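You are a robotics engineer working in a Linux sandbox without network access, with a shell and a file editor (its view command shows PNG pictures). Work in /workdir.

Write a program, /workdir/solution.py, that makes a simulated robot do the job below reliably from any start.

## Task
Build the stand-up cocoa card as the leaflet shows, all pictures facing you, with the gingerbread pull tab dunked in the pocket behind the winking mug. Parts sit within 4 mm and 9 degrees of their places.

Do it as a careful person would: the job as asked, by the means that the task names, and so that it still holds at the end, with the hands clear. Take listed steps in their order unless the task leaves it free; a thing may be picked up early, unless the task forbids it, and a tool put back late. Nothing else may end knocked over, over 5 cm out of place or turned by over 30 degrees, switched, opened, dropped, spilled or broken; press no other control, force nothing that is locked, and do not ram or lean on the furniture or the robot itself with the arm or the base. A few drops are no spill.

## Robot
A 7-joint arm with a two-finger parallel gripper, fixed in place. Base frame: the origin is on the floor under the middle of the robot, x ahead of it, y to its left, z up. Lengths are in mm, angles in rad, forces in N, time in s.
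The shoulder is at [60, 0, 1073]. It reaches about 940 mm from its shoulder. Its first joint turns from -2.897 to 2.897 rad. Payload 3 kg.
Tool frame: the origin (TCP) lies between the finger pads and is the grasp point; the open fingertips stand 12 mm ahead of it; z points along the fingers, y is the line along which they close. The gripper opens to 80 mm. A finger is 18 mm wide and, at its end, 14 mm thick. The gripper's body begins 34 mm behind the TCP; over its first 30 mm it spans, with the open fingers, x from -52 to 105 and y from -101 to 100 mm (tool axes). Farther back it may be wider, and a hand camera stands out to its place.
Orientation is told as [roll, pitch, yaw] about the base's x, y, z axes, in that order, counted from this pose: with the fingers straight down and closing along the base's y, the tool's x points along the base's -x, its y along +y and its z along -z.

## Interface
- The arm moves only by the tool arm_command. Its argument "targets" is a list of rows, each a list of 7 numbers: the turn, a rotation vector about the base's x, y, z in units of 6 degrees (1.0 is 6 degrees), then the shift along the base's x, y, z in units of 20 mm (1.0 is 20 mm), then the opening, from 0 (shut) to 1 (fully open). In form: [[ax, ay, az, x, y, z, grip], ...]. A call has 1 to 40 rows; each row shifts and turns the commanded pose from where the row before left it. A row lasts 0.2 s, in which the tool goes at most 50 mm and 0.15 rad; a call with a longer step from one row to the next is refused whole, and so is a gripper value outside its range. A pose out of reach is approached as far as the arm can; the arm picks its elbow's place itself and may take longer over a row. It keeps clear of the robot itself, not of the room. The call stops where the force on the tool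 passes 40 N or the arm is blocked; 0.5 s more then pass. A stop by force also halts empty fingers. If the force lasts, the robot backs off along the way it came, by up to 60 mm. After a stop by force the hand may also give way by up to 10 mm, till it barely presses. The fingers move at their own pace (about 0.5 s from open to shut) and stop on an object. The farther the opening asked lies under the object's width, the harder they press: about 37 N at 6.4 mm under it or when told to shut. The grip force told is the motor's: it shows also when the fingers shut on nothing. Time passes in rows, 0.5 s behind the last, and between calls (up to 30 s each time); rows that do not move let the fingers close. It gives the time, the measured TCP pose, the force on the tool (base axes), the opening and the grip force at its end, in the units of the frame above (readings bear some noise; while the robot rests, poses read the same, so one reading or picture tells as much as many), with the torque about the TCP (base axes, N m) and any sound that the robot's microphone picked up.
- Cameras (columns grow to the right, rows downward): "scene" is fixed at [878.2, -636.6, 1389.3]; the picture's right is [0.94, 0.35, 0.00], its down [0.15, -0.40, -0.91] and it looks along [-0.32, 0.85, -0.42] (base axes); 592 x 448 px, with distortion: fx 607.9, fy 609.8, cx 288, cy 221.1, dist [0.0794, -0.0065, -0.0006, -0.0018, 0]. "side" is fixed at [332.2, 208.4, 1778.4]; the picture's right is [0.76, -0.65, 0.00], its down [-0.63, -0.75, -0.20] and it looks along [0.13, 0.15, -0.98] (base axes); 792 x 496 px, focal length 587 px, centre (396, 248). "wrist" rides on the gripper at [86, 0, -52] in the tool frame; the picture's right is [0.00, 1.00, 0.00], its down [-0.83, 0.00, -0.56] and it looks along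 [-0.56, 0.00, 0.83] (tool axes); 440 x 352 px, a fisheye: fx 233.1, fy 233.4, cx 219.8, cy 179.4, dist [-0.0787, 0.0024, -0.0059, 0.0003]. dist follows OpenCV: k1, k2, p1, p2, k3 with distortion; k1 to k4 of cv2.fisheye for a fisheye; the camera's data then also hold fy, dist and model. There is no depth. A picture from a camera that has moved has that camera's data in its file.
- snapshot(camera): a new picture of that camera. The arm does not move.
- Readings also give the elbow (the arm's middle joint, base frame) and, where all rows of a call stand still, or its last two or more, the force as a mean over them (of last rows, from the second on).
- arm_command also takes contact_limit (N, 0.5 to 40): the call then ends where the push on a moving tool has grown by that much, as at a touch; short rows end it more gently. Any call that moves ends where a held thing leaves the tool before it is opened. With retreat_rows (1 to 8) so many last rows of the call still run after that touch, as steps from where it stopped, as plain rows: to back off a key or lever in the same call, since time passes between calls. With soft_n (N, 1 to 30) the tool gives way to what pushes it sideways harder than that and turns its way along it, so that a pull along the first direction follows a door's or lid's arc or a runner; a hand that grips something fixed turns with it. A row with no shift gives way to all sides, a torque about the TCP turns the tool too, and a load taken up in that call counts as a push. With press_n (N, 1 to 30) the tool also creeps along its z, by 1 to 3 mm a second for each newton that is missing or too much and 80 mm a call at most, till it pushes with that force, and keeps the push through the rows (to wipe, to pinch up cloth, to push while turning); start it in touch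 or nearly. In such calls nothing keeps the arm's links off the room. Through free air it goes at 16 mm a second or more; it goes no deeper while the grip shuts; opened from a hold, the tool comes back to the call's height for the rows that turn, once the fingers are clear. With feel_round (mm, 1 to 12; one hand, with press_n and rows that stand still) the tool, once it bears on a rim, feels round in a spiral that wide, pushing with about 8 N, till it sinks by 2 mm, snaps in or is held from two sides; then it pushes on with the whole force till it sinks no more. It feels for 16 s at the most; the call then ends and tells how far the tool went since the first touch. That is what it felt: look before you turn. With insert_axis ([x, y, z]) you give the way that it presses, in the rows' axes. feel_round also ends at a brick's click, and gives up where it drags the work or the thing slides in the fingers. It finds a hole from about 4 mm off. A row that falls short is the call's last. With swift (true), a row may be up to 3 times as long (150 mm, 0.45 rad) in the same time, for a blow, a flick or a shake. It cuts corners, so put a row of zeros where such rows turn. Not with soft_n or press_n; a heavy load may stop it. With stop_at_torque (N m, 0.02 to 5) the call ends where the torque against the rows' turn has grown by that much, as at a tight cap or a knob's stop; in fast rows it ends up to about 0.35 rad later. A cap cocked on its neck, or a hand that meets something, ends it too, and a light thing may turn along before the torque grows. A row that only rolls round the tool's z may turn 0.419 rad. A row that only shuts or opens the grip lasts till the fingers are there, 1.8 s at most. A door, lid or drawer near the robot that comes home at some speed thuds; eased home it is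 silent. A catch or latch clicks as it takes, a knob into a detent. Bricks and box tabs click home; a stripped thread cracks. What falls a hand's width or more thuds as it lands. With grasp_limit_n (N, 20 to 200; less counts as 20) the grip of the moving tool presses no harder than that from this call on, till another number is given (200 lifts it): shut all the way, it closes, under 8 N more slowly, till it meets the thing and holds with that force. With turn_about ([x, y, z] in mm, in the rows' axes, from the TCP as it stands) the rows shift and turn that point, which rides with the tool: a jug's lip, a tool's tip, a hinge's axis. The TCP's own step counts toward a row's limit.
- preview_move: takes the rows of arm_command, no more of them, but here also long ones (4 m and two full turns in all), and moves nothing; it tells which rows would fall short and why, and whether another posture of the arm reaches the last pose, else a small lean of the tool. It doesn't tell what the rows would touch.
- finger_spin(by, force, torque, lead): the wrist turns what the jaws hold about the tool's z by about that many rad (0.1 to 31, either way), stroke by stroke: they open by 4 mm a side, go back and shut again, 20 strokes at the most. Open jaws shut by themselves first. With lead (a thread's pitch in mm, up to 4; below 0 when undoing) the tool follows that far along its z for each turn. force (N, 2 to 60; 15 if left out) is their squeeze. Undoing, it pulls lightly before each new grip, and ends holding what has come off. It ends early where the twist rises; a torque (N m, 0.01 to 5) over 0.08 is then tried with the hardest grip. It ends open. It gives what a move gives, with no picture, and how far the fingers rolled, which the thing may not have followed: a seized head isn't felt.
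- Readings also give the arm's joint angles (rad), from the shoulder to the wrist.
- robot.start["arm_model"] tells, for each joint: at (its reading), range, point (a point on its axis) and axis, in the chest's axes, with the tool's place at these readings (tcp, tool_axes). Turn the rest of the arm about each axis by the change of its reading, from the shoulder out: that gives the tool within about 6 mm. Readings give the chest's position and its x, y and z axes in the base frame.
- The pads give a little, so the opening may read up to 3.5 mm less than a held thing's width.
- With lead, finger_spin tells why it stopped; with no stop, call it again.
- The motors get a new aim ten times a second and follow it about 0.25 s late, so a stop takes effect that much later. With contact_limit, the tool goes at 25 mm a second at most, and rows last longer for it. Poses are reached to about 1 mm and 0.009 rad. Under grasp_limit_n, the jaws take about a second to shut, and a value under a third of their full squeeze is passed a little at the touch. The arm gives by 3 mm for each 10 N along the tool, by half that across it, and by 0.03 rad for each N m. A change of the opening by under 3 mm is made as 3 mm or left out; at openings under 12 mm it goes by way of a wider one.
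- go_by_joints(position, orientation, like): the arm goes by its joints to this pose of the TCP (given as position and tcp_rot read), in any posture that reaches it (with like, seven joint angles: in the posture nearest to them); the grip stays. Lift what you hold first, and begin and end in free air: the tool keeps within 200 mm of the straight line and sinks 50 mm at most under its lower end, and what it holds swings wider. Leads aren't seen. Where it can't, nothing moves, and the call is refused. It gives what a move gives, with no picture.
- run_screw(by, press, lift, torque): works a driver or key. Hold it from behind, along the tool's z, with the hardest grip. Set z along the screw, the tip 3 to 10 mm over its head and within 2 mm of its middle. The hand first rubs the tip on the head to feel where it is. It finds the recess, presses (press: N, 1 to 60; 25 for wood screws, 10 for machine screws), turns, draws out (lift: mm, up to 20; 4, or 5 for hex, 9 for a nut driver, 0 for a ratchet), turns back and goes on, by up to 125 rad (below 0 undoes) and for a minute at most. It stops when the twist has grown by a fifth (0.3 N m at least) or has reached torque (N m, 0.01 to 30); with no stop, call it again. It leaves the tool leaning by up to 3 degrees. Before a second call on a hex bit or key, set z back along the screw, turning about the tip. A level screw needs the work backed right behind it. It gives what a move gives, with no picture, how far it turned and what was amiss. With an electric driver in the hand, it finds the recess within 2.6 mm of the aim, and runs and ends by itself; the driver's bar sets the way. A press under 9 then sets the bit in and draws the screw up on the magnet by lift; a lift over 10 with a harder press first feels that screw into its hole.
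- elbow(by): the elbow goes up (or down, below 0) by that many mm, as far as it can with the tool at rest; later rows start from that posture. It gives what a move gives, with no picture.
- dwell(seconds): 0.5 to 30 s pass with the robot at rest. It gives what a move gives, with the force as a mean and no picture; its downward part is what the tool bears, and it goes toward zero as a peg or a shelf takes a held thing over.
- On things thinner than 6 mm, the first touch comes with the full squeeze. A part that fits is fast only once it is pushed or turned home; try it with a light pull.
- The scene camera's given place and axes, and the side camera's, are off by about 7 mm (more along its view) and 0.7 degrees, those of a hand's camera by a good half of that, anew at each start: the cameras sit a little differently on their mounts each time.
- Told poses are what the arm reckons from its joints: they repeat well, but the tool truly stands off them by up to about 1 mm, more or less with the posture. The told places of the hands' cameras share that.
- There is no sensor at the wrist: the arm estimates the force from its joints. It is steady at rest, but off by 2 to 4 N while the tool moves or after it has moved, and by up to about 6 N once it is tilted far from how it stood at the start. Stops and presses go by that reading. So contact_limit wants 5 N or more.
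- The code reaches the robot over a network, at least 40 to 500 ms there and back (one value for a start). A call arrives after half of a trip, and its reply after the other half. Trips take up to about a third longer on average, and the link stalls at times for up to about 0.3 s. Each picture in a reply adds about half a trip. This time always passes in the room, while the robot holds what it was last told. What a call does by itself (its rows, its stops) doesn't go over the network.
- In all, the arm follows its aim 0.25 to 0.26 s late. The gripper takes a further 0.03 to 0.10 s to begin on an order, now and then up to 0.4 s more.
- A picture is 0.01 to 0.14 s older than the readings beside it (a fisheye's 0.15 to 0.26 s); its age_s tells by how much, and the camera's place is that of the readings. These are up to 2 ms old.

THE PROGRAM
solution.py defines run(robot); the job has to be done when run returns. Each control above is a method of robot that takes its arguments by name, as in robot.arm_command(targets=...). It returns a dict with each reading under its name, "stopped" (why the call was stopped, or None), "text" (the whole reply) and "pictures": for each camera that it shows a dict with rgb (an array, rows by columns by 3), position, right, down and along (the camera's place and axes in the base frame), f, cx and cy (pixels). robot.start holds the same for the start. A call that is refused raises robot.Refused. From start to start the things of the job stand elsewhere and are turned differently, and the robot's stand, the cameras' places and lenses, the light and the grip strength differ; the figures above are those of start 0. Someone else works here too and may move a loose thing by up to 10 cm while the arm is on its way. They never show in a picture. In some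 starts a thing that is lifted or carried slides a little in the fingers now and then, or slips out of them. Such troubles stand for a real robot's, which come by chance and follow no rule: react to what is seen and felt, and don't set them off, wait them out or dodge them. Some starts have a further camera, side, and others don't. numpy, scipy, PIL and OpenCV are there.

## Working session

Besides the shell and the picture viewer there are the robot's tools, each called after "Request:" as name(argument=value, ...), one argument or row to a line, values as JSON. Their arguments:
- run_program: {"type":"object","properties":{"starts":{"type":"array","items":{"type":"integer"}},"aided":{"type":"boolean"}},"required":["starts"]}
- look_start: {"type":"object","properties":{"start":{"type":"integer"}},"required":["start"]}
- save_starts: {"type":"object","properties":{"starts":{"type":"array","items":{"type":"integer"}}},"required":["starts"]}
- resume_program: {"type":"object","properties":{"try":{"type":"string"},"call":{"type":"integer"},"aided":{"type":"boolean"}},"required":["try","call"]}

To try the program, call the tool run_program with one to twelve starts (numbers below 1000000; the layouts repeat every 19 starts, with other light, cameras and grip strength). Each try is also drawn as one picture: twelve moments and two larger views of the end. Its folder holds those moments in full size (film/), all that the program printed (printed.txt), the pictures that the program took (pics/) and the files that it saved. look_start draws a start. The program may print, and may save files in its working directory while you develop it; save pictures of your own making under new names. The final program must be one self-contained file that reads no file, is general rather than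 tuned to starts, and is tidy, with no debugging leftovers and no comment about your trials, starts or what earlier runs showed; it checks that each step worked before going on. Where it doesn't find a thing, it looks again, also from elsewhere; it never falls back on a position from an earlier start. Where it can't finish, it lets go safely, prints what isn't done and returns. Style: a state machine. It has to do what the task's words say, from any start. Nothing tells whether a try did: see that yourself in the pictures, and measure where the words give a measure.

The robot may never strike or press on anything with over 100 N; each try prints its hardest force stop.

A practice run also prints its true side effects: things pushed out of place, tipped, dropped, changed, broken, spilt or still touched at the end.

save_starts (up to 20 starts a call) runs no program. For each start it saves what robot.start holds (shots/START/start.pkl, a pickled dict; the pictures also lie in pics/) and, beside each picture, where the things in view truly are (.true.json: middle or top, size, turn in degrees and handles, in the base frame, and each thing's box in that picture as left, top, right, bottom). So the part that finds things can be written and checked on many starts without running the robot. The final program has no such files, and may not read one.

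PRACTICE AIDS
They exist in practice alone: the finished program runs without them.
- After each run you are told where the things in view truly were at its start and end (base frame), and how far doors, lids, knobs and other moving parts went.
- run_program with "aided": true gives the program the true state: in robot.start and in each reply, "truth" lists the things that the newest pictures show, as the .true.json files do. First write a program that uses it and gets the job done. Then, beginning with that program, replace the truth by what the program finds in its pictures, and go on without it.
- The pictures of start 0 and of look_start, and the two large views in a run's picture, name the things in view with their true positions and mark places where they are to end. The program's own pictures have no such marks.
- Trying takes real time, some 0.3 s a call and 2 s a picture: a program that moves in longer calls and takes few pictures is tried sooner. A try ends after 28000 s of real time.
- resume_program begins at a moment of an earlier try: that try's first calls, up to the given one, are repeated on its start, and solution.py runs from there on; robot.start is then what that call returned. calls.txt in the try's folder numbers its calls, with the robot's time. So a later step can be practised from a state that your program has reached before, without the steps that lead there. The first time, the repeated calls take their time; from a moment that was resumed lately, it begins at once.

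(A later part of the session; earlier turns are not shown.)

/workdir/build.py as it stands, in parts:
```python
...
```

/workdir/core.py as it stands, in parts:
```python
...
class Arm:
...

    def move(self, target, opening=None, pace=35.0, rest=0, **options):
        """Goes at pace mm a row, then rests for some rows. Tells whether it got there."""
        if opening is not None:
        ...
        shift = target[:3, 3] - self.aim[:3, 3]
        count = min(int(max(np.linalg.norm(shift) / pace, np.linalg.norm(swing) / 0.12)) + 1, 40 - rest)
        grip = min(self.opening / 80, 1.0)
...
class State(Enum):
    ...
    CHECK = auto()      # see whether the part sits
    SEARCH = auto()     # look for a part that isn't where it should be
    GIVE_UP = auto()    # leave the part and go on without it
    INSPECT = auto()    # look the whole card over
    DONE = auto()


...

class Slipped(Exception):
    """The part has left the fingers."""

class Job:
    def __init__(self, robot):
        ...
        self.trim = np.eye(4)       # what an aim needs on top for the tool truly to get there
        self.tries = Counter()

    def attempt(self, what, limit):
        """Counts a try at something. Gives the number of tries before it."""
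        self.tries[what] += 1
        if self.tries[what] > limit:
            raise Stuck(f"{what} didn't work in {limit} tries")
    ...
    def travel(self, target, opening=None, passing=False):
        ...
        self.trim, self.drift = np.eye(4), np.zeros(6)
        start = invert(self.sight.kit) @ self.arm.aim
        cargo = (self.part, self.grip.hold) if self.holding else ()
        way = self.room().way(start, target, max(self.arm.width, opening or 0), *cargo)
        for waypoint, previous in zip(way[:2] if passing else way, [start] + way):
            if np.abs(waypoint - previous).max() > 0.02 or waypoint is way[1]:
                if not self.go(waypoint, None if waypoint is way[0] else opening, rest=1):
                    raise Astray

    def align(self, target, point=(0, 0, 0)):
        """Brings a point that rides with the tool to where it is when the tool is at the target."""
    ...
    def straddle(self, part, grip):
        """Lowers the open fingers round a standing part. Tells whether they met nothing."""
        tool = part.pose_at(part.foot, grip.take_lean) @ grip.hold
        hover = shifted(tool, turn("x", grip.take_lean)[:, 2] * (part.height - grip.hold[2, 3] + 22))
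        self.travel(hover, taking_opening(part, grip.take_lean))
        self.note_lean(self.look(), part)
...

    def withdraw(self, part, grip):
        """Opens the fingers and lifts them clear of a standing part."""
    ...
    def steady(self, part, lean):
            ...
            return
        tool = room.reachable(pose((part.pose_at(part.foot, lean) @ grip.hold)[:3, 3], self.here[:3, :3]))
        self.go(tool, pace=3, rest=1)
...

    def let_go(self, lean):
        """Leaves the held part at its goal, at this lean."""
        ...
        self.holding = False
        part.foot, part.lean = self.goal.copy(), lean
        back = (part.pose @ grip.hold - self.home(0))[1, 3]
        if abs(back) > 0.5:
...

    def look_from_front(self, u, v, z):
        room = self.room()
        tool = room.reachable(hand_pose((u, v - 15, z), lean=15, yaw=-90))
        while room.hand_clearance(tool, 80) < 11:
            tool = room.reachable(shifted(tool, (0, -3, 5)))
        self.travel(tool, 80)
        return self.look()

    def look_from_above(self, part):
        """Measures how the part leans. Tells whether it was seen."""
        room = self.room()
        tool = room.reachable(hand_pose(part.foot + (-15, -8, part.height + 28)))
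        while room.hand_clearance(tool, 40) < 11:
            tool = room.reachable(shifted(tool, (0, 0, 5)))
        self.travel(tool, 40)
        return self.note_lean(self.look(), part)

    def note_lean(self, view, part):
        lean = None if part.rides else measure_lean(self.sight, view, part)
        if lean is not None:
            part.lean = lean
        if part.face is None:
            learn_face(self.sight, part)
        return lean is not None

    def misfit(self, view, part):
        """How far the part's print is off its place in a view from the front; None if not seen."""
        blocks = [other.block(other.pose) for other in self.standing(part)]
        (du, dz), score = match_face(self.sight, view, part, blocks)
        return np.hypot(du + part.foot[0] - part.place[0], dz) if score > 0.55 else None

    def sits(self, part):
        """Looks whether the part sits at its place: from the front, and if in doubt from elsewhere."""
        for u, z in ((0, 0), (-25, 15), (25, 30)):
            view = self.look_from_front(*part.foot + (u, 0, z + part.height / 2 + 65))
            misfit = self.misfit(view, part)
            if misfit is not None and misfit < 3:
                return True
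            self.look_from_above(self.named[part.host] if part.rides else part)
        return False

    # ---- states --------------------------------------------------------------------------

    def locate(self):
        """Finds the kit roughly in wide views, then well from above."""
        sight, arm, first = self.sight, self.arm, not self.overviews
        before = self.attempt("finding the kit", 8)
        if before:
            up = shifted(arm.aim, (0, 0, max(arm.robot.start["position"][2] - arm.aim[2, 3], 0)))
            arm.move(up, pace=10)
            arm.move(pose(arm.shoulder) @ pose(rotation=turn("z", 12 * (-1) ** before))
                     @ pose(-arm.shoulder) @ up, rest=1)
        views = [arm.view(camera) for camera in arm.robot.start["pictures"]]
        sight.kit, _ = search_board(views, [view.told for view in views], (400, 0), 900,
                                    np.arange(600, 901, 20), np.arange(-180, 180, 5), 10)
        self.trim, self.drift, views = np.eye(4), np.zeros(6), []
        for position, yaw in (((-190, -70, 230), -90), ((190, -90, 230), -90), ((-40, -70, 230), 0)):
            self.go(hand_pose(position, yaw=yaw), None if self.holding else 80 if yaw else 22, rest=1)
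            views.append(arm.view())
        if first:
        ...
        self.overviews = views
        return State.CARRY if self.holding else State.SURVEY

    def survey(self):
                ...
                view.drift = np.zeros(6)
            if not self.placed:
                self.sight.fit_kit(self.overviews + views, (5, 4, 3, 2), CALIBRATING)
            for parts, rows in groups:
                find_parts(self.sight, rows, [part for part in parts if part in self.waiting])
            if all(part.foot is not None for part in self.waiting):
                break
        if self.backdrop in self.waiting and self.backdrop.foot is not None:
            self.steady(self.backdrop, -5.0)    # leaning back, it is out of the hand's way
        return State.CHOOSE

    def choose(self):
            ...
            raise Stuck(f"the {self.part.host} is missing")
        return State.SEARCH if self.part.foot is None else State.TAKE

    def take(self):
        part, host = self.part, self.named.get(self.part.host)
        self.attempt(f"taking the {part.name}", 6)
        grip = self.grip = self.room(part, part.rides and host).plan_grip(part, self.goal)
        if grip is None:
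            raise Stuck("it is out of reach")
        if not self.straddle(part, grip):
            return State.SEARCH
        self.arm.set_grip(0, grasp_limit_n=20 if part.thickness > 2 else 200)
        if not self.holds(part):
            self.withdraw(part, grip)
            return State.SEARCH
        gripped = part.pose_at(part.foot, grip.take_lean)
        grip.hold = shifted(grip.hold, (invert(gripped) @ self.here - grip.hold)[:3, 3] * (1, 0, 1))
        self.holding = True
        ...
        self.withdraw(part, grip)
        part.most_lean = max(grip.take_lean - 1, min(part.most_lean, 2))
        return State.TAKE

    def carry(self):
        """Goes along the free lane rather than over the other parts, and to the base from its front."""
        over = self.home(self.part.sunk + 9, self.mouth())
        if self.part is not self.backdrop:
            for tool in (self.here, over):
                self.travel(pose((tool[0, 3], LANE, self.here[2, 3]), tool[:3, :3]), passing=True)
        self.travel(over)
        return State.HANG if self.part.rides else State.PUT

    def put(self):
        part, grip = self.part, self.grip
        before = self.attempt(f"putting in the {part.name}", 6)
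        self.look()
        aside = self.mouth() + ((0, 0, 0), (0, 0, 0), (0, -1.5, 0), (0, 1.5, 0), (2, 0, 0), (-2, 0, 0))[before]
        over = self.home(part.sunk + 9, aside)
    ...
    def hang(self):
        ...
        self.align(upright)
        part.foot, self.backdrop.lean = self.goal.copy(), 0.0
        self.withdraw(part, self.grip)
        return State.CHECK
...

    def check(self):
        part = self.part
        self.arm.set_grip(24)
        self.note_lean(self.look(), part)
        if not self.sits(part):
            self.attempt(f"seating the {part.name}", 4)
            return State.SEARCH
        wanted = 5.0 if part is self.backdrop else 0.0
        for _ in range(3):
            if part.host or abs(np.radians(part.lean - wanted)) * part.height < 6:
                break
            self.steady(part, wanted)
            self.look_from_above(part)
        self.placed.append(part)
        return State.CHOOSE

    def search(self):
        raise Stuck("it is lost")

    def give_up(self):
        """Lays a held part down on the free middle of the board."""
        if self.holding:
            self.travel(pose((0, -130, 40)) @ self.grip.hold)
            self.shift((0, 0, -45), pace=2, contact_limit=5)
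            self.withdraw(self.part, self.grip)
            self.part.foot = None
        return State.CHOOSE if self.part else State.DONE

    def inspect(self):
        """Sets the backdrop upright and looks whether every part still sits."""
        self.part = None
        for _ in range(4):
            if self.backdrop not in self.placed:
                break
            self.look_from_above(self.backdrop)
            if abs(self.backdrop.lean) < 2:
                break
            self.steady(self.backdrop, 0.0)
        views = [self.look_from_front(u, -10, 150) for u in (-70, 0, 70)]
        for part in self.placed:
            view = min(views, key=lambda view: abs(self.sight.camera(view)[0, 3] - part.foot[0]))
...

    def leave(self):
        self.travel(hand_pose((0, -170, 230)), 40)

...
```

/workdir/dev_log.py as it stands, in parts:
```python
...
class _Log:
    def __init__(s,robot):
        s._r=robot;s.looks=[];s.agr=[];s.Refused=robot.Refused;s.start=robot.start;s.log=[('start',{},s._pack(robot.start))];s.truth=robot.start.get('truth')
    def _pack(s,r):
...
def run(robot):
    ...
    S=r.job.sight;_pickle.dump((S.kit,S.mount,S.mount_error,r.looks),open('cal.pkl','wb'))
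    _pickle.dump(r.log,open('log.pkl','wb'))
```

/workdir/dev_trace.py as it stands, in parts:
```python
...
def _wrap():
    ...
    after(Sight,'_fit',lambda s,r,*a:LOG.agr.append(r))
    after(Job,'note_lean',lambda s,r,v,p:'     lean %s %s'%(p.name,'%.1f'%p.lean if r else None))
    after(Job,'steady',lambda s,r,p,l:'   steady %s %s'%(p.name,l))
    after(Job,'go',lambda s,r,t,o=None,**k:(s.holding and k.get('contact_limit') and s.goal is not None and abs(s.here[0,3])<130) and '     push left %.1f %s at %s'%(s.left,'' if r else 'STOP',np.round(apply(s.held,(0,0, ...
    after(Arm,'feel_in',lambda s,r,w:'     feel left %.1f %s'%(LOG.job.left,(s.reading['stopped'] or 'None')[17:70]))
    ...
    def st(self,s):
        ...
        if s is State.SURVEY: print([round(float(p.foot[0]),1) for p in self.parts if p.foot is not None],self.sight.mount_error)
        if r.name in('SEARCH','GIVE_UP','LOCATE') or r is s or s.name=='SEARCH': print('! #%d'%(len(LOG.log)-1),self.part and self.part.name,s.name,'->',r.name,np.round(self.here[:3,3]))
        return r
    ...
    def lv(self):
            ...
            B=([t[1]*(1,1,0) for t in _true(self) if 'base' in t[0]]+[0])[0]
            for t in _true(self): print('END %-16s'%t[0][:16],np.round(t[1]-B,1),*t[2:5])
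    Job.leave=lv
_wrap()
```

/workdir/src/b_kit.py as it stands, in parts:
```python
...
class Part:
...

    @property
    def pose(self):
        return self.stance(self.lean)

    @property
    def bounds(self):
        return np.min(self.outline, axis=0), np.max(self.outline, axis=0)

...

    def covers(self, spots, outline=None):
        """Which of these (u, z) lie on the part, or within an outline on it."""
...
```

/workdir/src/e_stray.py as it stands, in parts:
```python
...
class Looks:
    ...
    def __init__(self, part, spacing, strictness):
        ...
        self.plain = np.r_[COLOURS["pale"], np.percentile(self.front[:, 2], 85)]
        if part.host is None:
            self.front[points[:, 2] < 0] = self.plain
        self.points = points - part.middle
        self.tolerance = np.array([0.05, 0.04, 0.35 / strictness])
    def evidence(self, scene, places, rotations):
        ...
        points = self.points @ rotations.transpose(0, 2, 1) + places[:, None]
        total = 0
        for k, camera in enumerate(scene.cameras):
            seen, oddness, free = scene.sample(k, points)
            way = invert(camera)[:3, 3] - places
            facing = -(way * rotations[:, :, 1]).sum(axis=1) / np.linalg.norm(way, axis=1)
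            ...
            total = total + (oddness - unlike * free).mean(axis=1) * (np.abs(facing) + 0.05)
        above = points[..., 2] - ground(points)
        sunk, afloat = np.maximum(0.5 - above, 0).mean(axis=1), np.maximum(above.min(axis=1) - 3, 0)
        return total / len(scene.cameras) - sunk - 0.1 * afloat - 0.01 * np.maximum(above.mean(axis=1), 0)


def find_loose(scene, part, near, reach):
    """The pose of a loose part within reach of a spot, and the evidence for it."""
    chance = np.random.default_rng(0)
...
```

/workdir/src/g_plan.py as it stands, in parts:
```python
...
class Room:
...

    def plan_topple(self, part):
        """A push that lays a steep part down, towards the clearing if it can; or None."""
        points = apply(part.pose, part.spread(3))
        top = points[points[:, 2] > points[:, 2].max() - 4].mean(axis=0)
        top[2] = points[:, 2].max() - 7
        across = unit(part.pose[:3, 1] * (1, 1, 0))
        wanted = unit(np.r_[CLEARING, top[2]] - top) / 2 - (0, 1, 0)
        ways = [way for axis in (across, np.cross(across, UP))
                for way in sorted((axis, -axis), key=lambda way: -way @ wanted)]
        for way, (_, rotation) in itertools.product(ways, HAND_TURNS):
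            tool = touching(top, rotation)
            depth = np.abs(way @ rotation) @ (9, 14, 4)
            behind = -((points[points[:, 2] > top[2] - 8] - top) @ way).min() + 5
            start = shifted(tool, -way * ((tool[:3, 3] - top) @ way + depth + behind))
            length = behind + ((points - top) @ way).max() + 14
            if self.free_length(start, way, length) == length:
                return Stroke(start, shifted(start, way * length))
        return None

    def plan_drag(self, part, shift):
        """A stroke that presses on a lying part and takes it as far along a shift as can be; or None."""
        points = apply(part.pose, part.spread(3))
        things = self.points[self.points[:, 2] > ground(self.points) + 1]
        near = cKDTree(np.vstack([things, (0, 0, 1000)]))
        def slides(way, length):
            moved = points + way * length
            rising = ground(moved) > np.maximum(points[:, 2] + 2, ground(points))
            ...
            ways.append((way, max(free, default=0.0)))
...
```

```bash
cd /workdir && cat > ed.py <<'E'
def sub(f,*pairs):
    s=open(f).read()
    for a,b in pairs:
        assert s.count(a)==1,(f,s.count(a),a)
        s=s.replace(a,b)
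    open(f,'w').write(s)
def between(f,start,end,new):
    s=open(f).read();i=s.index(start);j=s.index(end,i) if end else len(s)
    open(f,'w').write(s[:i]+new+s[j:])
E
python3 - <<'E'
from ed import *
J='src/h_job.py'
sub('src/e_stray.py',
('''        total = 0
        for k, camera in enumerate(scene.cameras):
            seen, oddness, free = scene.sample(k, points)
''','''        above = points[..., 2] - ground(points)
        slotted = self.on_tab & (above < -1) & (points[..., 2] > 2) & (rotations[:, 2:, 2] > 0.95)
        total = 0
        for k, camera in enumerate(scene.cameras):
            seen, oddness, free = scene.sample(k, points)
            oddness, free = oddness * ~slotted, free * ~slotted
'''),
('''        above = points[..., 2] - ground(points)
        sunk, afloat = np.maximum(0.5 - above, 0).mean(axis=1), np.maximum(above.min(axis=1) - 3, 0)
        return total / len(scene.cameras) - sunk - 0.1 * afloat - 0.01 * np.maximum(above.mean(axis=1), 0)
''','''        sunk, afloat = (np.maximum(0.5 - above, 0) * ~slotted).mean(axis=1), np.clip(above.min(axis=1) - 3, 0, 4)
        return total / len(scene.cameras) - sunk - 0.1 * afloat - 0.03 * np.clip(above.mean(axis=1), 0, 5)
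'''),
('''        if part.host is None:
            self.front[points[:, 2] < 0] = self.plain
''','''        self.on_tab = points[:, 2] < 0
        if part.host is None:
            self.front[self.on_tab] = self.plain
'''))
sub(J,
('''    SEARCH = auto()     # look for a part that isn't where it should be
''','''    SEARCH = auto()     # look for a part that has fallen or isn't where it should be
    TOPPLE = auto()     # lay it flat, if it stands so that it can't be taken
    SLIDE = auto()      # slide it till its top stands out over the table's edge
    SCOOP = auto()      # take it there by its faces
'''),
('''    DONE = auto()
''','''    LEAVE = auto()      # take the hand away
    HALT = auto()       # let go and stop, where the arm can't go on safely
    DONE = auto()
'''),
('''class Slipped(''','''class Bumped(Astray):
    """The hand has met something on its way."""


class Slipped('''),
('''        self.tries = Counter()
''','''        self.tries = Counter()
        self.after_locating = State.SURVEY
        self.headroom = 0.0         # the least height to travel at
        self.last_seen = None       # where to look for the part first
        self.table_edge = None      # the v of the table's front edge
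'''),
('''        start = invert(self.sight.kit) @ self.arm.aim
        cargo = (self.part, self.grip.hold) if self.holding else ()
        way = self.room().way(start, target, max(self.arm.width, opening or 0), *cargo)
''','''        if abs(hand_yaw(target) - hand_yaw(self.here)) > 150:
            self.travel(hand_pose(blend(self.here, target, 0.5)[:3, 3], yaw=-90), passing=True)
        start = invert(self.sight.kit) @ self.arm.aim
        cargo = (self.part, self.grip.hold) if self.holding else ()
        way = self.room().way(start, target, max(self.arm.width, opening or 0), self.headroom, *cargo)
'''),
('''                    raise Astray

    def align''','''                    raise Bumped

    def align'''),
('''        tool = part.pose_at(part.foot, grip.take_lean) @ grip.hold
        hover = shifted(tool, turn("x", grip.take_lean)[:, 2] * (part.height - grip.hold[2, 3] + 22))
''','''        stance = part.stance(grip.take_lean)
        tool = stance @ grip.hold
        hover = shifted(tool, stance[:3, 2] * (part.height - grip.hold[2, 3] + 22))
'''),
("pose((part.pose_at(part.foot, lean) @ grip.hold)","pose((part.stance(lean) @ grip.hold)"),
('''    def let_go(self, lean):''','''    def straighten(self, part, lean, play):
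        """Steadies a standing part till its top is within some mm of where it is at this lean."""
        for _ in range(3):
            if abs(np.radians(part.lean - lean)) * part.height < play:
                break
            self.steady(part, lean)
            self.look_from_above(part)

    def stroke(self, stroke, press):
        """Does a stroke: pressing lightly on what lies under its start, or pushing from the side."""
        start, end = stroke.start, stroke.end
        self.travel(shifted(start, 12 * UP), stroke.opening)
        touched = not self.go(shifted(start, -10 * press * UP), pace=2, contact_limit=5)
        if touched and press:
            lower = (start - self.here)[2, 3]
            start = shifted(start, -(lower + 0.8) * UP)
            end = shifted(end, (np.clip(lower, 0, (stroke.start - end)[2, 3]) - lower - 0.8) * UP)
            self.go(start)
        if touched == press:
            for share in np.linspace(0, 1, int(abs(stroke.twist) / 70 + np.linalg.norm(end - start) / 90) + 2)[1:]:
                there = pose(blend(start, end, share)[:3, 3], turn("z", stroke.twist * share) @ start[:3, :3])
                if not self.go(there, pace=2.5, spin=0.05, contact_limit=14 if press else 6):
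                    break
        self.shift(20 * UP, pace=5)

    def lose(self, spot):
        """Forgets where the part stands, to look for it round a spot."""
        self.holding, self.part.foot, self.last_seen = False, None, np.array(spot)
        return State.SEARCH

    def let_go(self, lean):'''),
("        part.foot, part.lean = self.goal.copy(), lean\n","        part.stand(self.goal, lean)\n"),
('''    def look_from_front(self, u, v, z):
        room = self.room()
        tool = room.reachable(hand_pose((u, v - 15, z), lean=15, yaw=-90))
        while room.hand_clearance(tool, 80) < 11:
            tool = room.reachable(shifted(tool, (0, -3, 5)))
        self.travel(tool, 80)
        return self.look()

    def look_from_above(self, part):
        """Measures how the part leans. Tells whether it was seen."""
        room = self.room()
        tool = room.reachable(hand_pose(part.foot + (-15, -8, part.height + 28)))
        while room.hand_clearance(tool, 40) < 11:
            tool = room.reachable(shifted(tool, (0, 0, 5)))
        self.travel(tool, 40)
        return self.note_lean(self.look(), part)

    def note_lean(self, view, part):
        lean = None if part.rides else measure_lean(self.sight, view, part)
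        if lean is not None:
            part.lean = lean
        if part.face is None:
            learn_face(self.sight, part)
        return lean is not None
''','''    def look_from(self, tool, opening, backwards=(0, 0, 5)):
        """A view from a pose, or from as little farther back as leaves the hand room."""
        room = self.room()
        tool = room.reachable(tool)
        while room.hand_clearance(tool, opening) < 11:
            tool = room.reachable(shifted(tool, backwards))
        self.travel(tool, opening)
        return self.look()

    def look_from_front(self, u, v, z):
        return self.look_from(hand_pose((u, v - 15, z), lean=15, yaw=-90), 80, (0, -3, 5))

    def look_from_above(self, part):
        self.note_lean(self.look_from(hand_pose(part.foot + (-15, -8, part.height + 28)), 40), part)

    def look_round(self, spot):
        """Views of a spot from four sides, from higher than the lost part could stand."""
        around = ground(np.add(spot[:2], mesh([-60, 0, 60], [-60, 0, 60]))).max()
        above = np.array([spot[0], max(spot[1], BOARD[2] - 20), around + self.part.height + 70])
        yaws = sorted((0, -60, -120, -180), reverse=bool(hand_yaw(self.here) > -90))
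        return [self.look_from(hand_pose(above + 20 * turn("z", yaw)[:, 0], yaw=yaw), 80) for yaw in yaws]

    def note_lean(self, view, part):
        lean = None if part.rides or part.loose is not None else measure_lean(self.sight, view, part)
        if lean is not None:
            part.lean = lean
        if part.face is None:
            learn_face(self.sight, part)
'''))
between(J,'    def misfit(self','    # ---- states','''    def misfit(self, view, part):
        """How far the part's print is off its place in a view from the front; None if not seen."""
        blocks = [other.block(other.pose) for other in self.standing(part)]
        (du, dz), score = match_face(self.sight, view, part, blocks)
        return np.array([du, 0, dz]) if score > 0.55 else None

    def measure_misfit(self, part):
        """Looks how far the part is off its place: from the front, and if in doubt from elsewhere."""
        misfits = []
        for u, z in ((0, 0), (-25, 15), (25, 30)):
            view = self.look_from_front(*part.foot + (u, 0, z + part.height / 2 + 65))
            misfits.append(self.misfit(view, part))
            if fits(misfits[-1]):
                break
            self.look_from_above(self.named[part.host] if part.rides else part)
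        return min((misfit for misfit in misfits if misfit is not None), key=np.linalg.norm, default=None)

    def to_brink(self):
        """For the lying part: the turn (degrees) and the shift that put its top over the table's edge.

        The wrist can lean far enough there only somewhat to the right of the robot.
        """
        part, lying = self.part, self.part.pose
        askew = np.degrees(np.arctan2(-lying[0, 2], -lying[1, 2]))
        if self.table_edge is None:
            return askew, None
        u, v, _ = apply(lying, part.middle)
        least = min(invert(self.sight.kit)[0, 3] + 130, 115)
        overhang = min(0.68 * (part.height - part.spread(2)[:, 2].mean()), 20)
        top = apply(lying, part.handle)
        return askew, np.array([np.clip(u, least, 115 if v > -165 else 350) - u,
                                self.table_edge - overhang - top[1], 0])

''')
sub(J,
('''class Job:''','''def fits(misfit):
    return misfit is not None and np.linalg.norm(misfit) < 3


class Job:'''),
('''        return State.CARRY if self.holding else State.SURVEY
''','''        return self.after_locating
'''),
('''            if not self.placed:
                self.sight.fit_kit(self.overviews + views, (5, 4, 3, 2), CALIBRATING)
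            for parts, rows in groups:
                find_parts(self.sight, rows, [part for part in parts if part in self.waiting])
            if all(part.foot is not None for part in self.waiting):
                break
        if self.backdrop in self.waiting and self.backdrop.foot is not None:
''','''            self.sight.fit_kit(self.overviews + views, (5, 4, 3, 2), CALIBRATING)
            for parts, rows in groups:
                find_parts(self.sight, rows, parts)
            if all(part.foot is not None for part in self.parts):
                break
        self.undone.update({part.name: "it wasn't found" for part in self.parts if part.foot is None})
        if self.backdrop in self.waiting:
'''),
('''        return State.SEARCH if self.part.foot is None else State.TAKE
''','''        return State.TAKE
'''),
('''        self.attempt(f"taking the {part.name}", 6)
        grip = self.grip = self.room(part, part.rides and host).plan_grip(part, self.goal)
        if grip is None:
            raise Stuck("it is out of reach")
        if not self.straddle(part, grip):
            return State.SEARCH
        self.arm.set_grip(0, grasp_limit_n=20 if part.thickness > 2 else 200)
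        if not self.holds(part):
            self.withdraw(part, grip)
            return State.SEARCH
        gripped = part.pose_at(part.foot, grip.take_lean)
''','''        self.attempt(f"taking the {part.name}", 10)
        grip = self.grip = self.room(part, part.rides and host).plan_grip(part, self.goal)
        if grip is None and part.loose is not None:
            return State.TOPPLE
        if grip is None:
            raise Stuck("it is out of reach")
        if not self.straddle(part, grip):
            return self.lose(part.foot)
        if not self.pinch():
            self.withdraw(part, grip)
            return self.lose(part.foot)
        gripped = part.stance(grip.take_lean)
'''),
('''    def withdraw(self''','''    def pinch(self):
        """Shuts the fingers, gently on a hollow part. Tells whether they have the part."""
        self.arm.set_grip(0, grasp_limit_n=20 if self.part.thickness > 2 else 200)
        return self.holds(self.part)

    def withdraw(self'''),
('''        part.most_lean = max(grip.take_lean - 1, min(part.most_lean, 2))
        return State.TAKE
''','''        part.most_lean = np.clip(grip.take_lean - 1, 2, part.most_lean)
        return State.TAKE if part.loose is None else self.lose(part.foot)
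'''),
('''        part.foot, self.backdrop.lean = self.goal.copy(), 0.0
''','''        part.stand(self.goal)
        self.backdrop.lean = 0.0
'''))
between(J,'    def carry(self','    def put(self','''    def carry(self):
        """Goes along a free lane rather than over the other parts, and to the base from its front."""
        over = self.home(self.part.sunk + 9, self.mouth())
        u, v, z = self.here[:3, 3]
        passed = [part for part in self.standing() if 150 < part.foot[0] * np.sign(u) < abs(u) + 40]
        lane = np.clip(min([v] + [part.foot[1] - 0.6 * (part.foot[2] + part.height) for part in passed]), *LANES)
        stops = [(u, lane, self.here), (np.clip(u, -135, 135), lane, self.here), (over[0, 3], LANES[1], over)]
        if self.part is not self.backdrop:
            for u, v, tool in stops[0 if abs(u) > 135 else 2:]:
                self.travel(pose((u, v, self.here[2, 3]), tool[:3, :3]), passing=True)
        self.travel(over)
        return State.HANG if self.part.rides else State.PUT

''')
between(J,'    def check(self',None,'''    def check(self):
        part = self.part
        self.arm.set_grip(24)
        self.note_lean(self.look(), part)
        if part.rides:
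            self.look_from_above(self.backdrop)
            self.straighten(self.backdrop, 0.0, 3)
        misfit = self.measure_misfit(part)
        if not fits(misfit):
            self.attempt(f"seating the {part.name}", 4)
            if misfit is None:
                return self.lose(part.foot)
            part.stand(part.foot + misfit, part.lean)
            return State.TAKE
        if part.host is None:
            self.straighten(part, 5.0 if part is self.backdrop else 0.0, 6)
        self.placed.append(part)
        return State.CHOOSE

    def search(self):
        """Looks round where the part was last, then all over the board, and decides how to take it."""
        part, part.foot = self.part, None
        self.attempt(f"picking up the {part.name}", 30)
        elsewhere = sorted(mesh([-260, -90, 90, 260], [-150, 0], [0]).reshape(-1, 3),
                           key=lambda spot: np.linalg.norm(spot - self.last_seen))
        for spot in [self.last_seen] + elsewhere:
            views = self.look_round(spot)
            where, evidence = find_loose(Scene(self.sight, views, self.standing()), part, spot, 110)
            if evidence > 0.25:
                break
        else:
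            raise Stuck("it fell and wasn't found")
        self.last_seen = apply(where, part.middle)
        if np.linalg.norm((self.last_seen - spot)[:2]) > 50:
            return State.SEARCH
        part.lie(where)
        if np.abs(apply(where, part.rim()) - part.rim() - self.goal).max() < 2.5:
            part.stand(self.goal, part.lean)
            return State.CHECK
        if abs(part.lean) < 40:
            return State.TAKE if where[2, 2] > 0.7 else State.TOPPLE
        over_table = [view for view in views if self.sight.camera(view)[1, 3] > APRON[2] + 10]
        self.table_edge = find_table_edge(self.sight, over_table, self.last_seen[0]) if spot[1] < -125 else None
        askew, shift = self.to_brink()
        ready = shift is not None and abs(askew) < 10 and shift[0] < 15 and -2.5 < shift[1] < 4
        return State.SCOOP if ready else State.SLIDE

    def topple(self):
        stroke = self.room(self.part).plan_topple(self.part)
        if stroke is None:
            raise Stuck("it fell where the hand has no room")
        self.stroke(stroke, press=False)
        return self.lose(stroke.end[:3, 3])

    def slide(self):
        """Draws the part out into the open, turns its top towards the table's edge, and draws it there."""
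        part, room, stroke = self.part, self.room(self.part), None
        middle = apply(part.pose, part.middle)
        askew, shift = self.to_brink()
        if shift is None or abs(askew) > 9:
            on_table = shift is not None and middle[1] < BOARD[2]
            shift = np.r_[(np.clip(middle[0], -60, 60), self.table_edge + 20) if on_table else CLEARING, 0]
            shift[:2] -= middle[:2]
            if np.linalg.norm(shift) < 40 and abs(part.lean) > 70:
                stroke = room.plan_twist(part, shift, askew)
        elif shift[1] < -25:
            shift[1] += 4   # it may skid as it drops off the board
        stroke = stroke or room.plan_drag(part, shift)
        if stroke is None:
            raise Stuck("it fell where the hand has no room")
        self.stroke(stroke, press=True)
        return self.lose(middle + (stroke.end - stroke.start)[:3, 3])

    def scoop(self):
        """Puts one finger under the overhanging top, lifts that till the part lies along it, and grips."""
        part, lying, opening = self.part, self.part.pose, self.part.thickness + 28
        rotation = hand_pose((0, 0, 0), lean=60, yaw=-180)[:3, :3]
        _, across, along = rotation.T
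        top, tail = apply(lying, [part.handle, (0, np.mean(part.faces), part.lowest)])
        depth = min((self.table_edge - top[1] + 2) / along[1], 19)
        under = pose(top - (part.thickness / 2 + 3) * UP + across * opening / 2 + along * (depth - FINGERTIP), rotation)
        self.travel(shifted(under, (0, -35, 60)), opening)
        self.go(shifted(under, (0, -35, 0)), pace=10)
        if not self.go(under, pace=2, contact_limit=5):
            self.shift((0, -1.5, 0))
        depth += (self.here - under)[1, 3] / along[1]
        rise = (tail - top)[2] - (part.height - part.lowest) * along[2] + 4 - across[2] * (opening - part.thickness) / 2
        self.shift(rise * UP, pace=2, contact_limit=8)
        if not self.pinch():
            self.arm.set_grip(opening)
            self.shift(-rise * UP, pace=2, contact_limit=5)
            self.shift((0, -35, 0), pace=3)
            return self.lose(top)
        raised = Rotation.align_vectors([across], [lying[:3, 1] * np.sign(lying[2, 1])])[0].as_matrix() @ lying[:3, :3]
        self.grip = Grip(pose(part.handle + (FINGERTIP - depth) * UP, raised.T @ rotation), 0.0, 0.0)
        self.holding = True
        self.shift(50 * UP, pace=6)
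        return State.CARRY

    def give_up(self):
        """Sets a held part down in the clearing."""
        if self.holding:
            self.travel(pose((*CLEARING, 40)) @ self.grip.hold)
            self.shift(-45 * UP, pace=2, contact_limit=5)
            self.withdraw(self.part, self.grip)
            self.part.lie(self.held @ pose(-26 * UP))
        return State.CHOOSE

    def inspect(self):
        """Sets the backdrop upright and looks whether every part still sits."""
        self.part = None
        if self.backdrop in self.placed:
            self.look_from_above(self.backdrop)
            self.straighten(self.backdrop, 0.0, 3)
        views = [self.look_from_front(u, -10, 150) for u in (-70, 0, 70)]
        for part in self.placed:
            view = min(views, key=lambda view: abs(self.sight.camera(view)[0, 3] - part.foot[0]))
            if not fits(self.misfit(view, part)) and not fits(self.measure_misfit(part)):
                self.undone[part.name] = "it wasn't seen to sit at its place"
        return State.LEAVE

    def leave(self):
        self.travel(hand_pose((*CLEARING, 230)), 40)
        return State.DONE

    def halt(self):
        arm = self.arm
        if self.holding:
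            arm.move(shifted(arm.aim, -200 * UP), pace=5, contact_limit=5)
            arm.set_grip(self.part.thickness + 12)
        arm.move(shifted(arm.aim, max(arm.robot.start["position"][2] - arm.aim[2, 3], 0) * UP), pace=10)
        self.undone.update({part.name: "the arm couldn't go on safely" for part in self.waiting})
        return State.DONE

    def step(self, state):
        """Does what a state asks, and gives the next one."""
        try:
            return getattr(self, state.name.lower())()
        except Slipped:
            return self.lose(self.here[:3, 3]) if self.part in self.waiting else State.CHOOSE
        except Astray as trouble:
            if isinstance(trouble, Bumped):
                self.tries["bumps"] += 1
                self.headroom = self.here[2, 3] + 40
            if self.holding and state is not State.GIVE_UP:
                state = State.CARRY
            self.after_locating = State.SEARCH if state in (State.TOPPLE, State.SLIDE, State.SCOOP) else state
            return State.HALT if self.tries["bumps"] > 2 else State.LOCATE
        except Stuck as reason:
            if state is State.LOCATE:
                return State.HALT
            self.undone[self.part.name] = reason
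            return State.GIVE_UP

    def run(self):
        state = State.LOCATE
        while state is not State.DONE:
            state = self.step(state)
        for name, reason in self.undone.items():
            print(f"Not done: the {name} ({reason}).")


def run(robot):
    Job(robot).run()
''')
sub('src/b_kit.py',('''    def covers(self''','''    @property
    def handle(self):
        """The middle of its top edge."""
        points = self.spread(2)
        return np.array([points[points[:, 2] > self.height - 12, 0].mean(), np.mean(self.faces), self.height])

    def covers(self'''))
sub('src/f_arm.py',('''pace=35.0, rest=0, **options):
        """Goes at pace mm a row, then''','''pace=35.0, spin=0.12, rest=0, **options):
        """Goes at pace mm and spin rad a row, then'''),("np.linalg.norm(swing) / 0.12","np.linalg.norm(swing) / spin"))

sub('dev_trace.py',
("    after(Job,'note_lean',lambda s,r,v,p:'     lean %s %s'%(p.name,'%.1f'%p.lean if r else None))\n","""    after(Job,'note_lean',lambda s,r,v,p:'     lean %s %.1f'%(p.name,p.lean))
    fl=find_loose
    def f(sc,p,near,reach):
        P,e=fl(sc,p,near,reach);c=apply(P,p.middle);key=p.name.replace('left ','').replace('right ','')
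        m=sorted([t for t in _true(LOG.job) if key in t[0]],key=lambda t:np.linalg.norm(t[5]-c))
        print('FOUND #%d %.2f'%(len(LOG.log)-1,e),np.round(c),'up',P[:3,2],'face',-P[:3,1],*([np.round(m[0][5]-c,1),'yaw %.0f tilt %.0f'%((m[0][2]+180)%360-180,m[0][3])] if m else []))
        LOG.found.append((len(LOG.log)-1,p.name,P,e,near,[(q.name,q.foot,q.lean,q.loose,q.face) for q in LOG.job.parts]));return P,e
    globals()['find_loose']=f
    after(Job,'stroke',lambda s,r,k,press:'STROKE %s at %s by %s twist %.0f yaw %.0f lean %.0f edge %s'%('press' if press else 'push',np.round(k.start[:3,3]),np.round((k.end-k.start)[:3,3]),k.twist,hand_yaw(k.start),np.degrees(np.arcsin(k.start[1,2])),s.table_edge and round(s.table_edge,1)))
"""),
("(not r and not s.holding and '! stopped","(not r and not s.holding and k.get('contact_limit')!=5 and '! stopped"),
("if r.name in('SEARCH','GIVE_UP','LOCATE') or r is s or s.name=='SEARCH': print('! #%d'","if s is State.SCOOP and self.holding: print('SCOOPED',np.round(g.hold[:3,3],1),g.hold[:3,2],'w',self.arm.width)\n        if r.name in('GIVE_UP','LOCATE','HALT','SCOOP') or r is s or (r.name=='SEARCH' and s.name not in('SLIDE','TOPPLE')) or (r.name=='TAKE' and s.name!='CHOOSE'): print('! #%d'"),
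("        leave(self)\n","        r=leave(self)\n"),("*t[2:5])\n","*t[2:5])\n        return r\n"))
sub('dev_log.py',("s.looks=[];","s.looks=[];s.found=[];"),("    _pickle.dump(r.log,","    _pickle.dump(r.found,open('found.pkl','wb'))\n    _pickle.dump(r.log,"))
E
cat > dev_drop.py <<'E'
import random
def _drops():
    carry=Job.carry
    def c(self):
        if 'rng' not in LOG.__dict__:
            LOG.rng=random.Random(int(sum(LOG.start['position'])*10)+SEED);LOG.pick=set(PICK(LOG.rng))
        k=self.parts.index(self.part)
        if k not in LOG.pick: return carry(self)
        LOG.pick.discard(k)
        over=self.home(self.part.sunk+9,self.mouth());h=self.here
        v=min(h[1,3],-114)
        legs=[abs(h[1,3]-v),abs(h[0,3]-over[0,3]),abs(over[1,3]+114)] if self.part is not self.backdrop else [260]
        LOG.left=LOG.rng.uniform(0.02,0.98)*sum(legs)
        if LOG.rng.random()<ONBASE: LOG.left=sum(legs)-LOG.rng.uniform(0.02,0.5)*legs[-1]
        move=self.arm.move
        def m(target,opening=None,**kw):
            a=self.arm.aim;d=np.linalg.norm((target-a)[:2,3])
            if d<LOG.left: LOG.left-=d;return move(target,opening,**kw)
            n=int(d/35)+1;row=((target-a)[:3,3]/20/n).tolist();j=int(round(LOG.left/d*n));w=(self.part.thickness+8)/80
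            self.arm.reading=LOG.arm_command(targets=[[0,0,0]+row+[0.]]*max(j-1,0)+[[0,0,0]+row+[w]]*min(2,n-max(j-1,0)))
            self.arm.aim=self.arm.pose;self.arm.opening=w*80;self.arm.set_grip(w*80+4);raise Slipped
        self.arm.move=m
        try: return carry(self)
        finally: del self.arm.move
    Job.carry=c
    choose=Job.choose
    def ch(self):
        if 'pick' in LOG.__dict__ and not LOG.pick and EARLY: return State.LEAVE
        return choose(self)
    Job.choose=ch
_drops()
E
echo "SEED=0;ONBASE=0.15;EARLY=True;PICK=lambda r:range(4)" > dev_cfg.py
python3 build.py dev_trace.py dev_log.py dev_cfg.py dev_drop.py && python3 -m pyflakes core.py 2>/dev/null | head; cat > t25.py <<'E'
from rp import *
C=pickle.load(open('cases.pkl','rb'));new={p.name:p for p in leaflet_parts()}
import os
P_=pickle.load(open('poses.pkl','rb')) if os.path.exists('poses.pkl') else {}
class A(Arm):
    def __init__(s): s.shoulder=np.array([60,0,1073.])
for k,c in enumerate(C):
    S=c['S'];p=c['part']
    for q in c['parts']: q.outline=new[q.name].outline
    others=[q for q in c['parts'] if q.foot is not None and q is not p]
    if k not in P_:
        us,zs=face_grid(p);p.face=(cv2.resize(p.face[0],(len(zs),len(us))),None)
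        P_[k]=find_loose(Scene(S,c['views'],others),p,c['true'][0],40);pickle.dump(P_,open('poses.pkl','wb'))
    P,e=P_[k];p.lie(P);room=Room(A(),S.kit,others);t=time.time();m=apply(P,p.middle);out=''
    g=None
    if abs(p.lean)<40 and P[2,2]>0.7:
        g=room.plan_grip(p,np.array(p.place,float));out=g and 'TAKE %s lean %.0f'%(np.round(g.hold[:3,3]),g.take_lean)
    if g is None:
        s=room.plan_topple(p) if abs(p.lean)<40 else room.plan_drag(p,np.r_[CLEARING-m[:2],0])
        out=('TOPPLE ' if abs(p.lean)<40 else 'DRAG ')+(s and '%s by %s yaw %.0f z %s'%(np.round(s.start[:3,3]),np.round((s.end-s.start)[:3,3]),hand_yaw(s.start),s.start[:2,2]) or 'NONE')
    print(k,p.name[:8],'%.2f'%e,np.round(m),'lean %.0f up'%p.lean,P[:2,2],out,'%.0fs'%(time.time()-t))
E
python3 t25.py
```

```text
0 gingerbr 2.60 [ 67. -56.  13.] lean -62 up [0.01 0.88] DRAG [ 68. -50.  29.] by [ -67. -102.  -16.] yaw -90 z [0. 0.] 0s
1 left can 0.78 [ 264. -112.    8.] lean 30 up [-0.99 -0.02] TOPPLE NONE 0s
2 dotted m 0.91 [-18. -51.  25.] lean -34 up [0.01 0.56] TOPPLE NONE 15s
3 speech b 0.86 [ 179. -114.   12.] lean 3 up [-0.99  0.01] TOPPLE [ 150. -100.   34.] by [ -0. -20.   0.] yaw -90 z [0. 0.] 0s
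4 tree bis 2.98 [ -3. -63.  11.] lean -69 up [0.   0.93] DRAG [ -6. -51.  28.] by [  3. -95. -14.] yaw -90 z [0. 0.] 0s
5 marshmal 0.84 [-286. -114.   26.] lean 0 up [ 0.02 -0.01] TAKE [ 1.  0. 38.] lean 0 0s
6 cream to 1.96 [-140.  -40.    9.] lean -75 up [-0.89  0.39] DRAG NONE 1s
7 pull tab 2.12 [ 48. -49.  18.] lean -63 up [-0.    0.89] DRAG [ 50. -15.  48.] by [ -48. -109.  -30.] yaw 0 z [0.   0.37] 0s
8 banner 2.12 [ 246. -109.    1.] lean -73 up [ 0.   -0.96] DRAG [ 294. -113.   17.] by [-246.    0.    0.] yaw -90 z [ 0.   -0.21] 0s
9 gingerbr 3.15 [ 68. -84.   2.] lean -87 up [0.01 1.  ] DRAG [ 69. -80.  14.] by [-68. -74.   0.] yaw -90 z [0. 0.] 0s
10 left can 3.29 [ -99. -142.    2.] lean 88 up [ 0.01 -1.  ] DRAG [-103. -163.   15.] by [ 99. -16.   0.] yaw -90 z [0. 0.] 0s
11 dotted m 1.77 [-241. -141.   14.] lean 87 up [ 0. -1.] DRAG [-256. -144.   27.] by [241. -17.   0.] yaw -90 z [0. 0.] 0s
12 speech b 0.48 [ 285. -115.   40.] lean 0 up [-0.01 -0.  ] TAKE [ 0.  0. 67.] lean 0 0s
13 gingerbr 3.57 [  -6. -133.    1.] lean 85 up [-0.01 -1.  ] DRAG [  -5. -126.   14.] by [  6. -25.   0.] yaw -90 z [0. 0.] 0s
14 snowflak 0.74 [-169. -116.   25.] lean 1 up [-0.02 -0.01] TAKE [-0.  0. 38.] lean 1 0s
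15 right ca 2.88 [ 97. -80.   6.] lean -81 up [-0.    0.99] DRAG [ 99. -98.  16.] by [-97. -78.  -3.] yaw -90 z [0. 0.] 0s
16 winking  2.59 [-59. -83.   6.] lean -82 up [0. 1.] DRAG [-45. -65.  18.] by [ 59. -75.   0.] yaw -90 z [0.   0.21] 0s
17 tree bis 0.84 [ 145. -112.   22.] lean 2 up [-0.01 -0.03] TAKE [-0.  0. 31.] lean 7 1s
18 marshmal 2.54 [ 17. -50.  16.] lean -89 up [-0.  1.] DRAG [ 32. -44.  28.] by [ -17. -108.   -2.] yaw 0 z [0. 0.] 0s
19 cream to 2.18 [-97. -61.  13.] lean -71 up [0.15 0.94] DRAG [-104.  -46.   32.] by [ 97. -97. -16.] yaw -90 z [0.   0.37] 0s
20 pull tab 1.50 [ 51. -48.  19.] lean -61 up [-0.08  0.89] DRAG [ 56. -76.  16.] by [ -51. -110.   -3.] yaw -90 z [0. 0.] 0s
21 banner 2.66 [252. -23.   4.] lean -75 up [0.   0.97] DRAG [300. -26.  19.] by [-62. -33.  -0.] yaw -90 z [0. 0.] 0s
22 gingerbr 0.47 [ 166. -113.   20.] lean 1 up [ 0.01 -0.01] TAKE [-4.  0. 30.] lean 6 2s
23 snowflak 0.72 [-109. -117.   25.] lean 2 up [-0.04 -0.03] TAKE [-0.  0. 38.] lean 2 0s
24 right ca 0.70 [239. -97.  22.] lean 40 up [0.01 0.65] DRAG NONE 0s
25 winking  2.87 [-141.  -85.   12.] lean -77 up [-0.06  1.  ] DRAG [-157.  -80.   28.] by [141. -73.  -8.] yaw -90 z [0. 0.] 0s
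```

```bash
cd /workdir && python3 - <<'E'
from ed import *
G='src/g_plan.py'
between(G,'    def plan_topple','    def plan_drag','''    def plan_topple(self, part):
        """A push that lays a steep part down, or else takes it off what it leans on; or None."""
        points = apply(part.pose, part.spread(3))
        high, low = points[:, 2].max() - 7, points[:, 2].min() + 5
        across = unit(part.pose[:3, 1] * (1, 1, 0))
        along = np.cross(across, UP)
        wanted = unit(np.r_[CLEARING, 0] - part.foot) / 2 - (0, 1, 0)
        for axis, level in ((across, high), (along, high), (along, (high + low) / 2), (along, low)):
            band = points[np.abs(points[:, 2] - level - 4) < 6]
            spot = np.r_[band[:, :2].mean(axis=0), level]
            ways = sorted((axis, -axis), key=lambda way: -way @ wanted)
            for way, (_, rotation) in itertools.product(ways, HAND_TURNS):
                if way @ part.pose[:3, 2] > 0.3:
                    continue    # that would only push it against what it leans on
                tool = touching(spot, rotation)
                behind = 5 - ((points[points[:, 2] > level - 2] - spot) @ way).min()
                start = shifted(tool, -way * ((tool[:3, 3] - spot) @ way + np.abs(way @ rotation) @ (9, 14, 4) + behind))
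                length = behind + min(((points - spot) @ way).max() + 14, 50)
                if self.free_length(start, way, length) == length:
                    return Stroke(start, shifted(start, way * length))
        return None

''')
sub(G,('''    def plan_drag(self, part, shift):
        """A stroke that presses on a lying part and takes it as far along a shift as can be; or None."""
''','''    def plan_drag(self, part, shift, step=2):
        """A stroke that presses on a lying part and takes it as far along a shift as can be; or None.

        The part isn't drawn against anything that stands higher than it lies by more than the step.
        """
'''),
("np.maximum(points[:, 2] + 2, ground(points))","np.maximum(points[:, 2] + step, ground(points))"),
('''        best_worth, best = 0.0, None''','''        best_worth, best = min(np.linalg.norm(shift) / 5, 4), None'''),
('''    above = points[:, 2] - ground(points) - part.thickness / 2
    doubts = (2 * (1 - around.sum(axis=1) / around.sum(axis=1).max()) + np.clip(above - above.min() - 1, 0, 30) / 8
              + (points - points.mean(axis=0)) @ way / 80)
''','''    doubts = (2 * (1 - around.sum(axis=1) / around.sum(axis=1).max()) + (points - points.mean(axis=0)) @ way / 80
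              + np.abs(points[:, 2] - ground(points)) / 12 + points[:, 2] / 8)
'''))
sub('src/h_job.py',('''        stroke = stroke or room.plan_drag(part, shift)
''','''        stroke = stroke or room.plan_drag(part, shift) or room.plan_drag(part, unit(shift) * 30, step=15)
'''))
E
python3 build.py dev_trace.py dev_log.py dev_cfg.py dev_drop.py && python3 t25.py | cut -c1-150 | sed -n '1,8p;19,26p'
```

```text
0 gingerbr 2.60 [ 67. -56.  13.] lean -62 up [0.01 0.88] DRAG [ 68. -68.  19.] by [ -67. -102.   -6.] yaw -90 z [0. 0.] 0s
1 left can 0.78 [ 264. -112.    8.] lean 30 up [-0.99 -0.02] TOPPLE NONE 0s
2 dotted m 0.91 [-18. -51.  25.] lean -34 up [0.01 0.56] TOPPLE NONE 17s
3 speech b 0.86 [ 179. -114.   12.] lean 3 up [-0.99  0.01] TOPPLE [ 152. -100.   34.] by [ -0. -19.   0.] yaw -90 z [0. 0.] 0s
4 tree bis 2.98 [ -3. -63.  11.] lean -69 up [0.   0.93] DRAG [ -3. -77.  18.] by [  3. -95.  -4.] yaw -90 z [0. 0.] 0s
5 marshmal 0.84 [-286. -114.   26.] lean 0 up [ 0.02 -0.01] TAKE [ 1.  0. 38.] lean 0 0s
6 cream to 1.96 [-140.  -40.    9.] lean -75 up [-0.89  0.39] DRAG NONE 1s
7 pull tab 2.12 [ 48. -49.  18.] lean -63 up [-0.    0.89] DRAG [ 50. -78.  16.] by [ -48. -109.   -3.] yaw -90 z [0. 0.] 0s
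18 marshmal 2.54 [ 17. -50.  16.] lean -89 up [-0.  1.] DRAG [ 20. -44.  28.] by [  -0. -108.   -2.] yaw -180 z [0. 0.] 0s
19 cream to 2.18 [-97. -61.  13.] lean -71 up [0.15 0.94] DRAG [-91. -86.  16.] by [ 97. -97.  -3.] yaw -90 z [0. 0.] 0s
20 pull tab 1.50 [ 51. -48.  19.] lean -61 up [-0.08  0.89] DRAG [ 56. -76.  16.] by [ -51. -110.   -3.] yaw -90 z [0. 0.] 0s
21 banner 2.66 [252. -23.   4.] lean -75 up [0.   0.97] DRAG [300. -26.  19.] by [-62. -33.  -0.] yaw -90 z [0. 0.] 0s
22 gingerbr 0.47 [ 166. -113.   20.] lean 1 up [ 0.01 -0.01] TAKE [-4.  0. 30.] lean 6 2s
23 snowflak 0.72 [-109. -117.   25.] lean 2 up [-0.04 -0.03] TAKE [-0.  0. 38.] lean 2 0s
24 right ca 0.70 [239. -97.  22.] lean 40 up [0.01 0.65] DRAG NONE 0s
25 winking  2.87 [-141.  -85.   12.] lean -77 up [-0.06  1.  ] DRAG [-128.  -67.   21.] by [141. -73.  -2.] yaw -90 z [0. 0.] 0s
```

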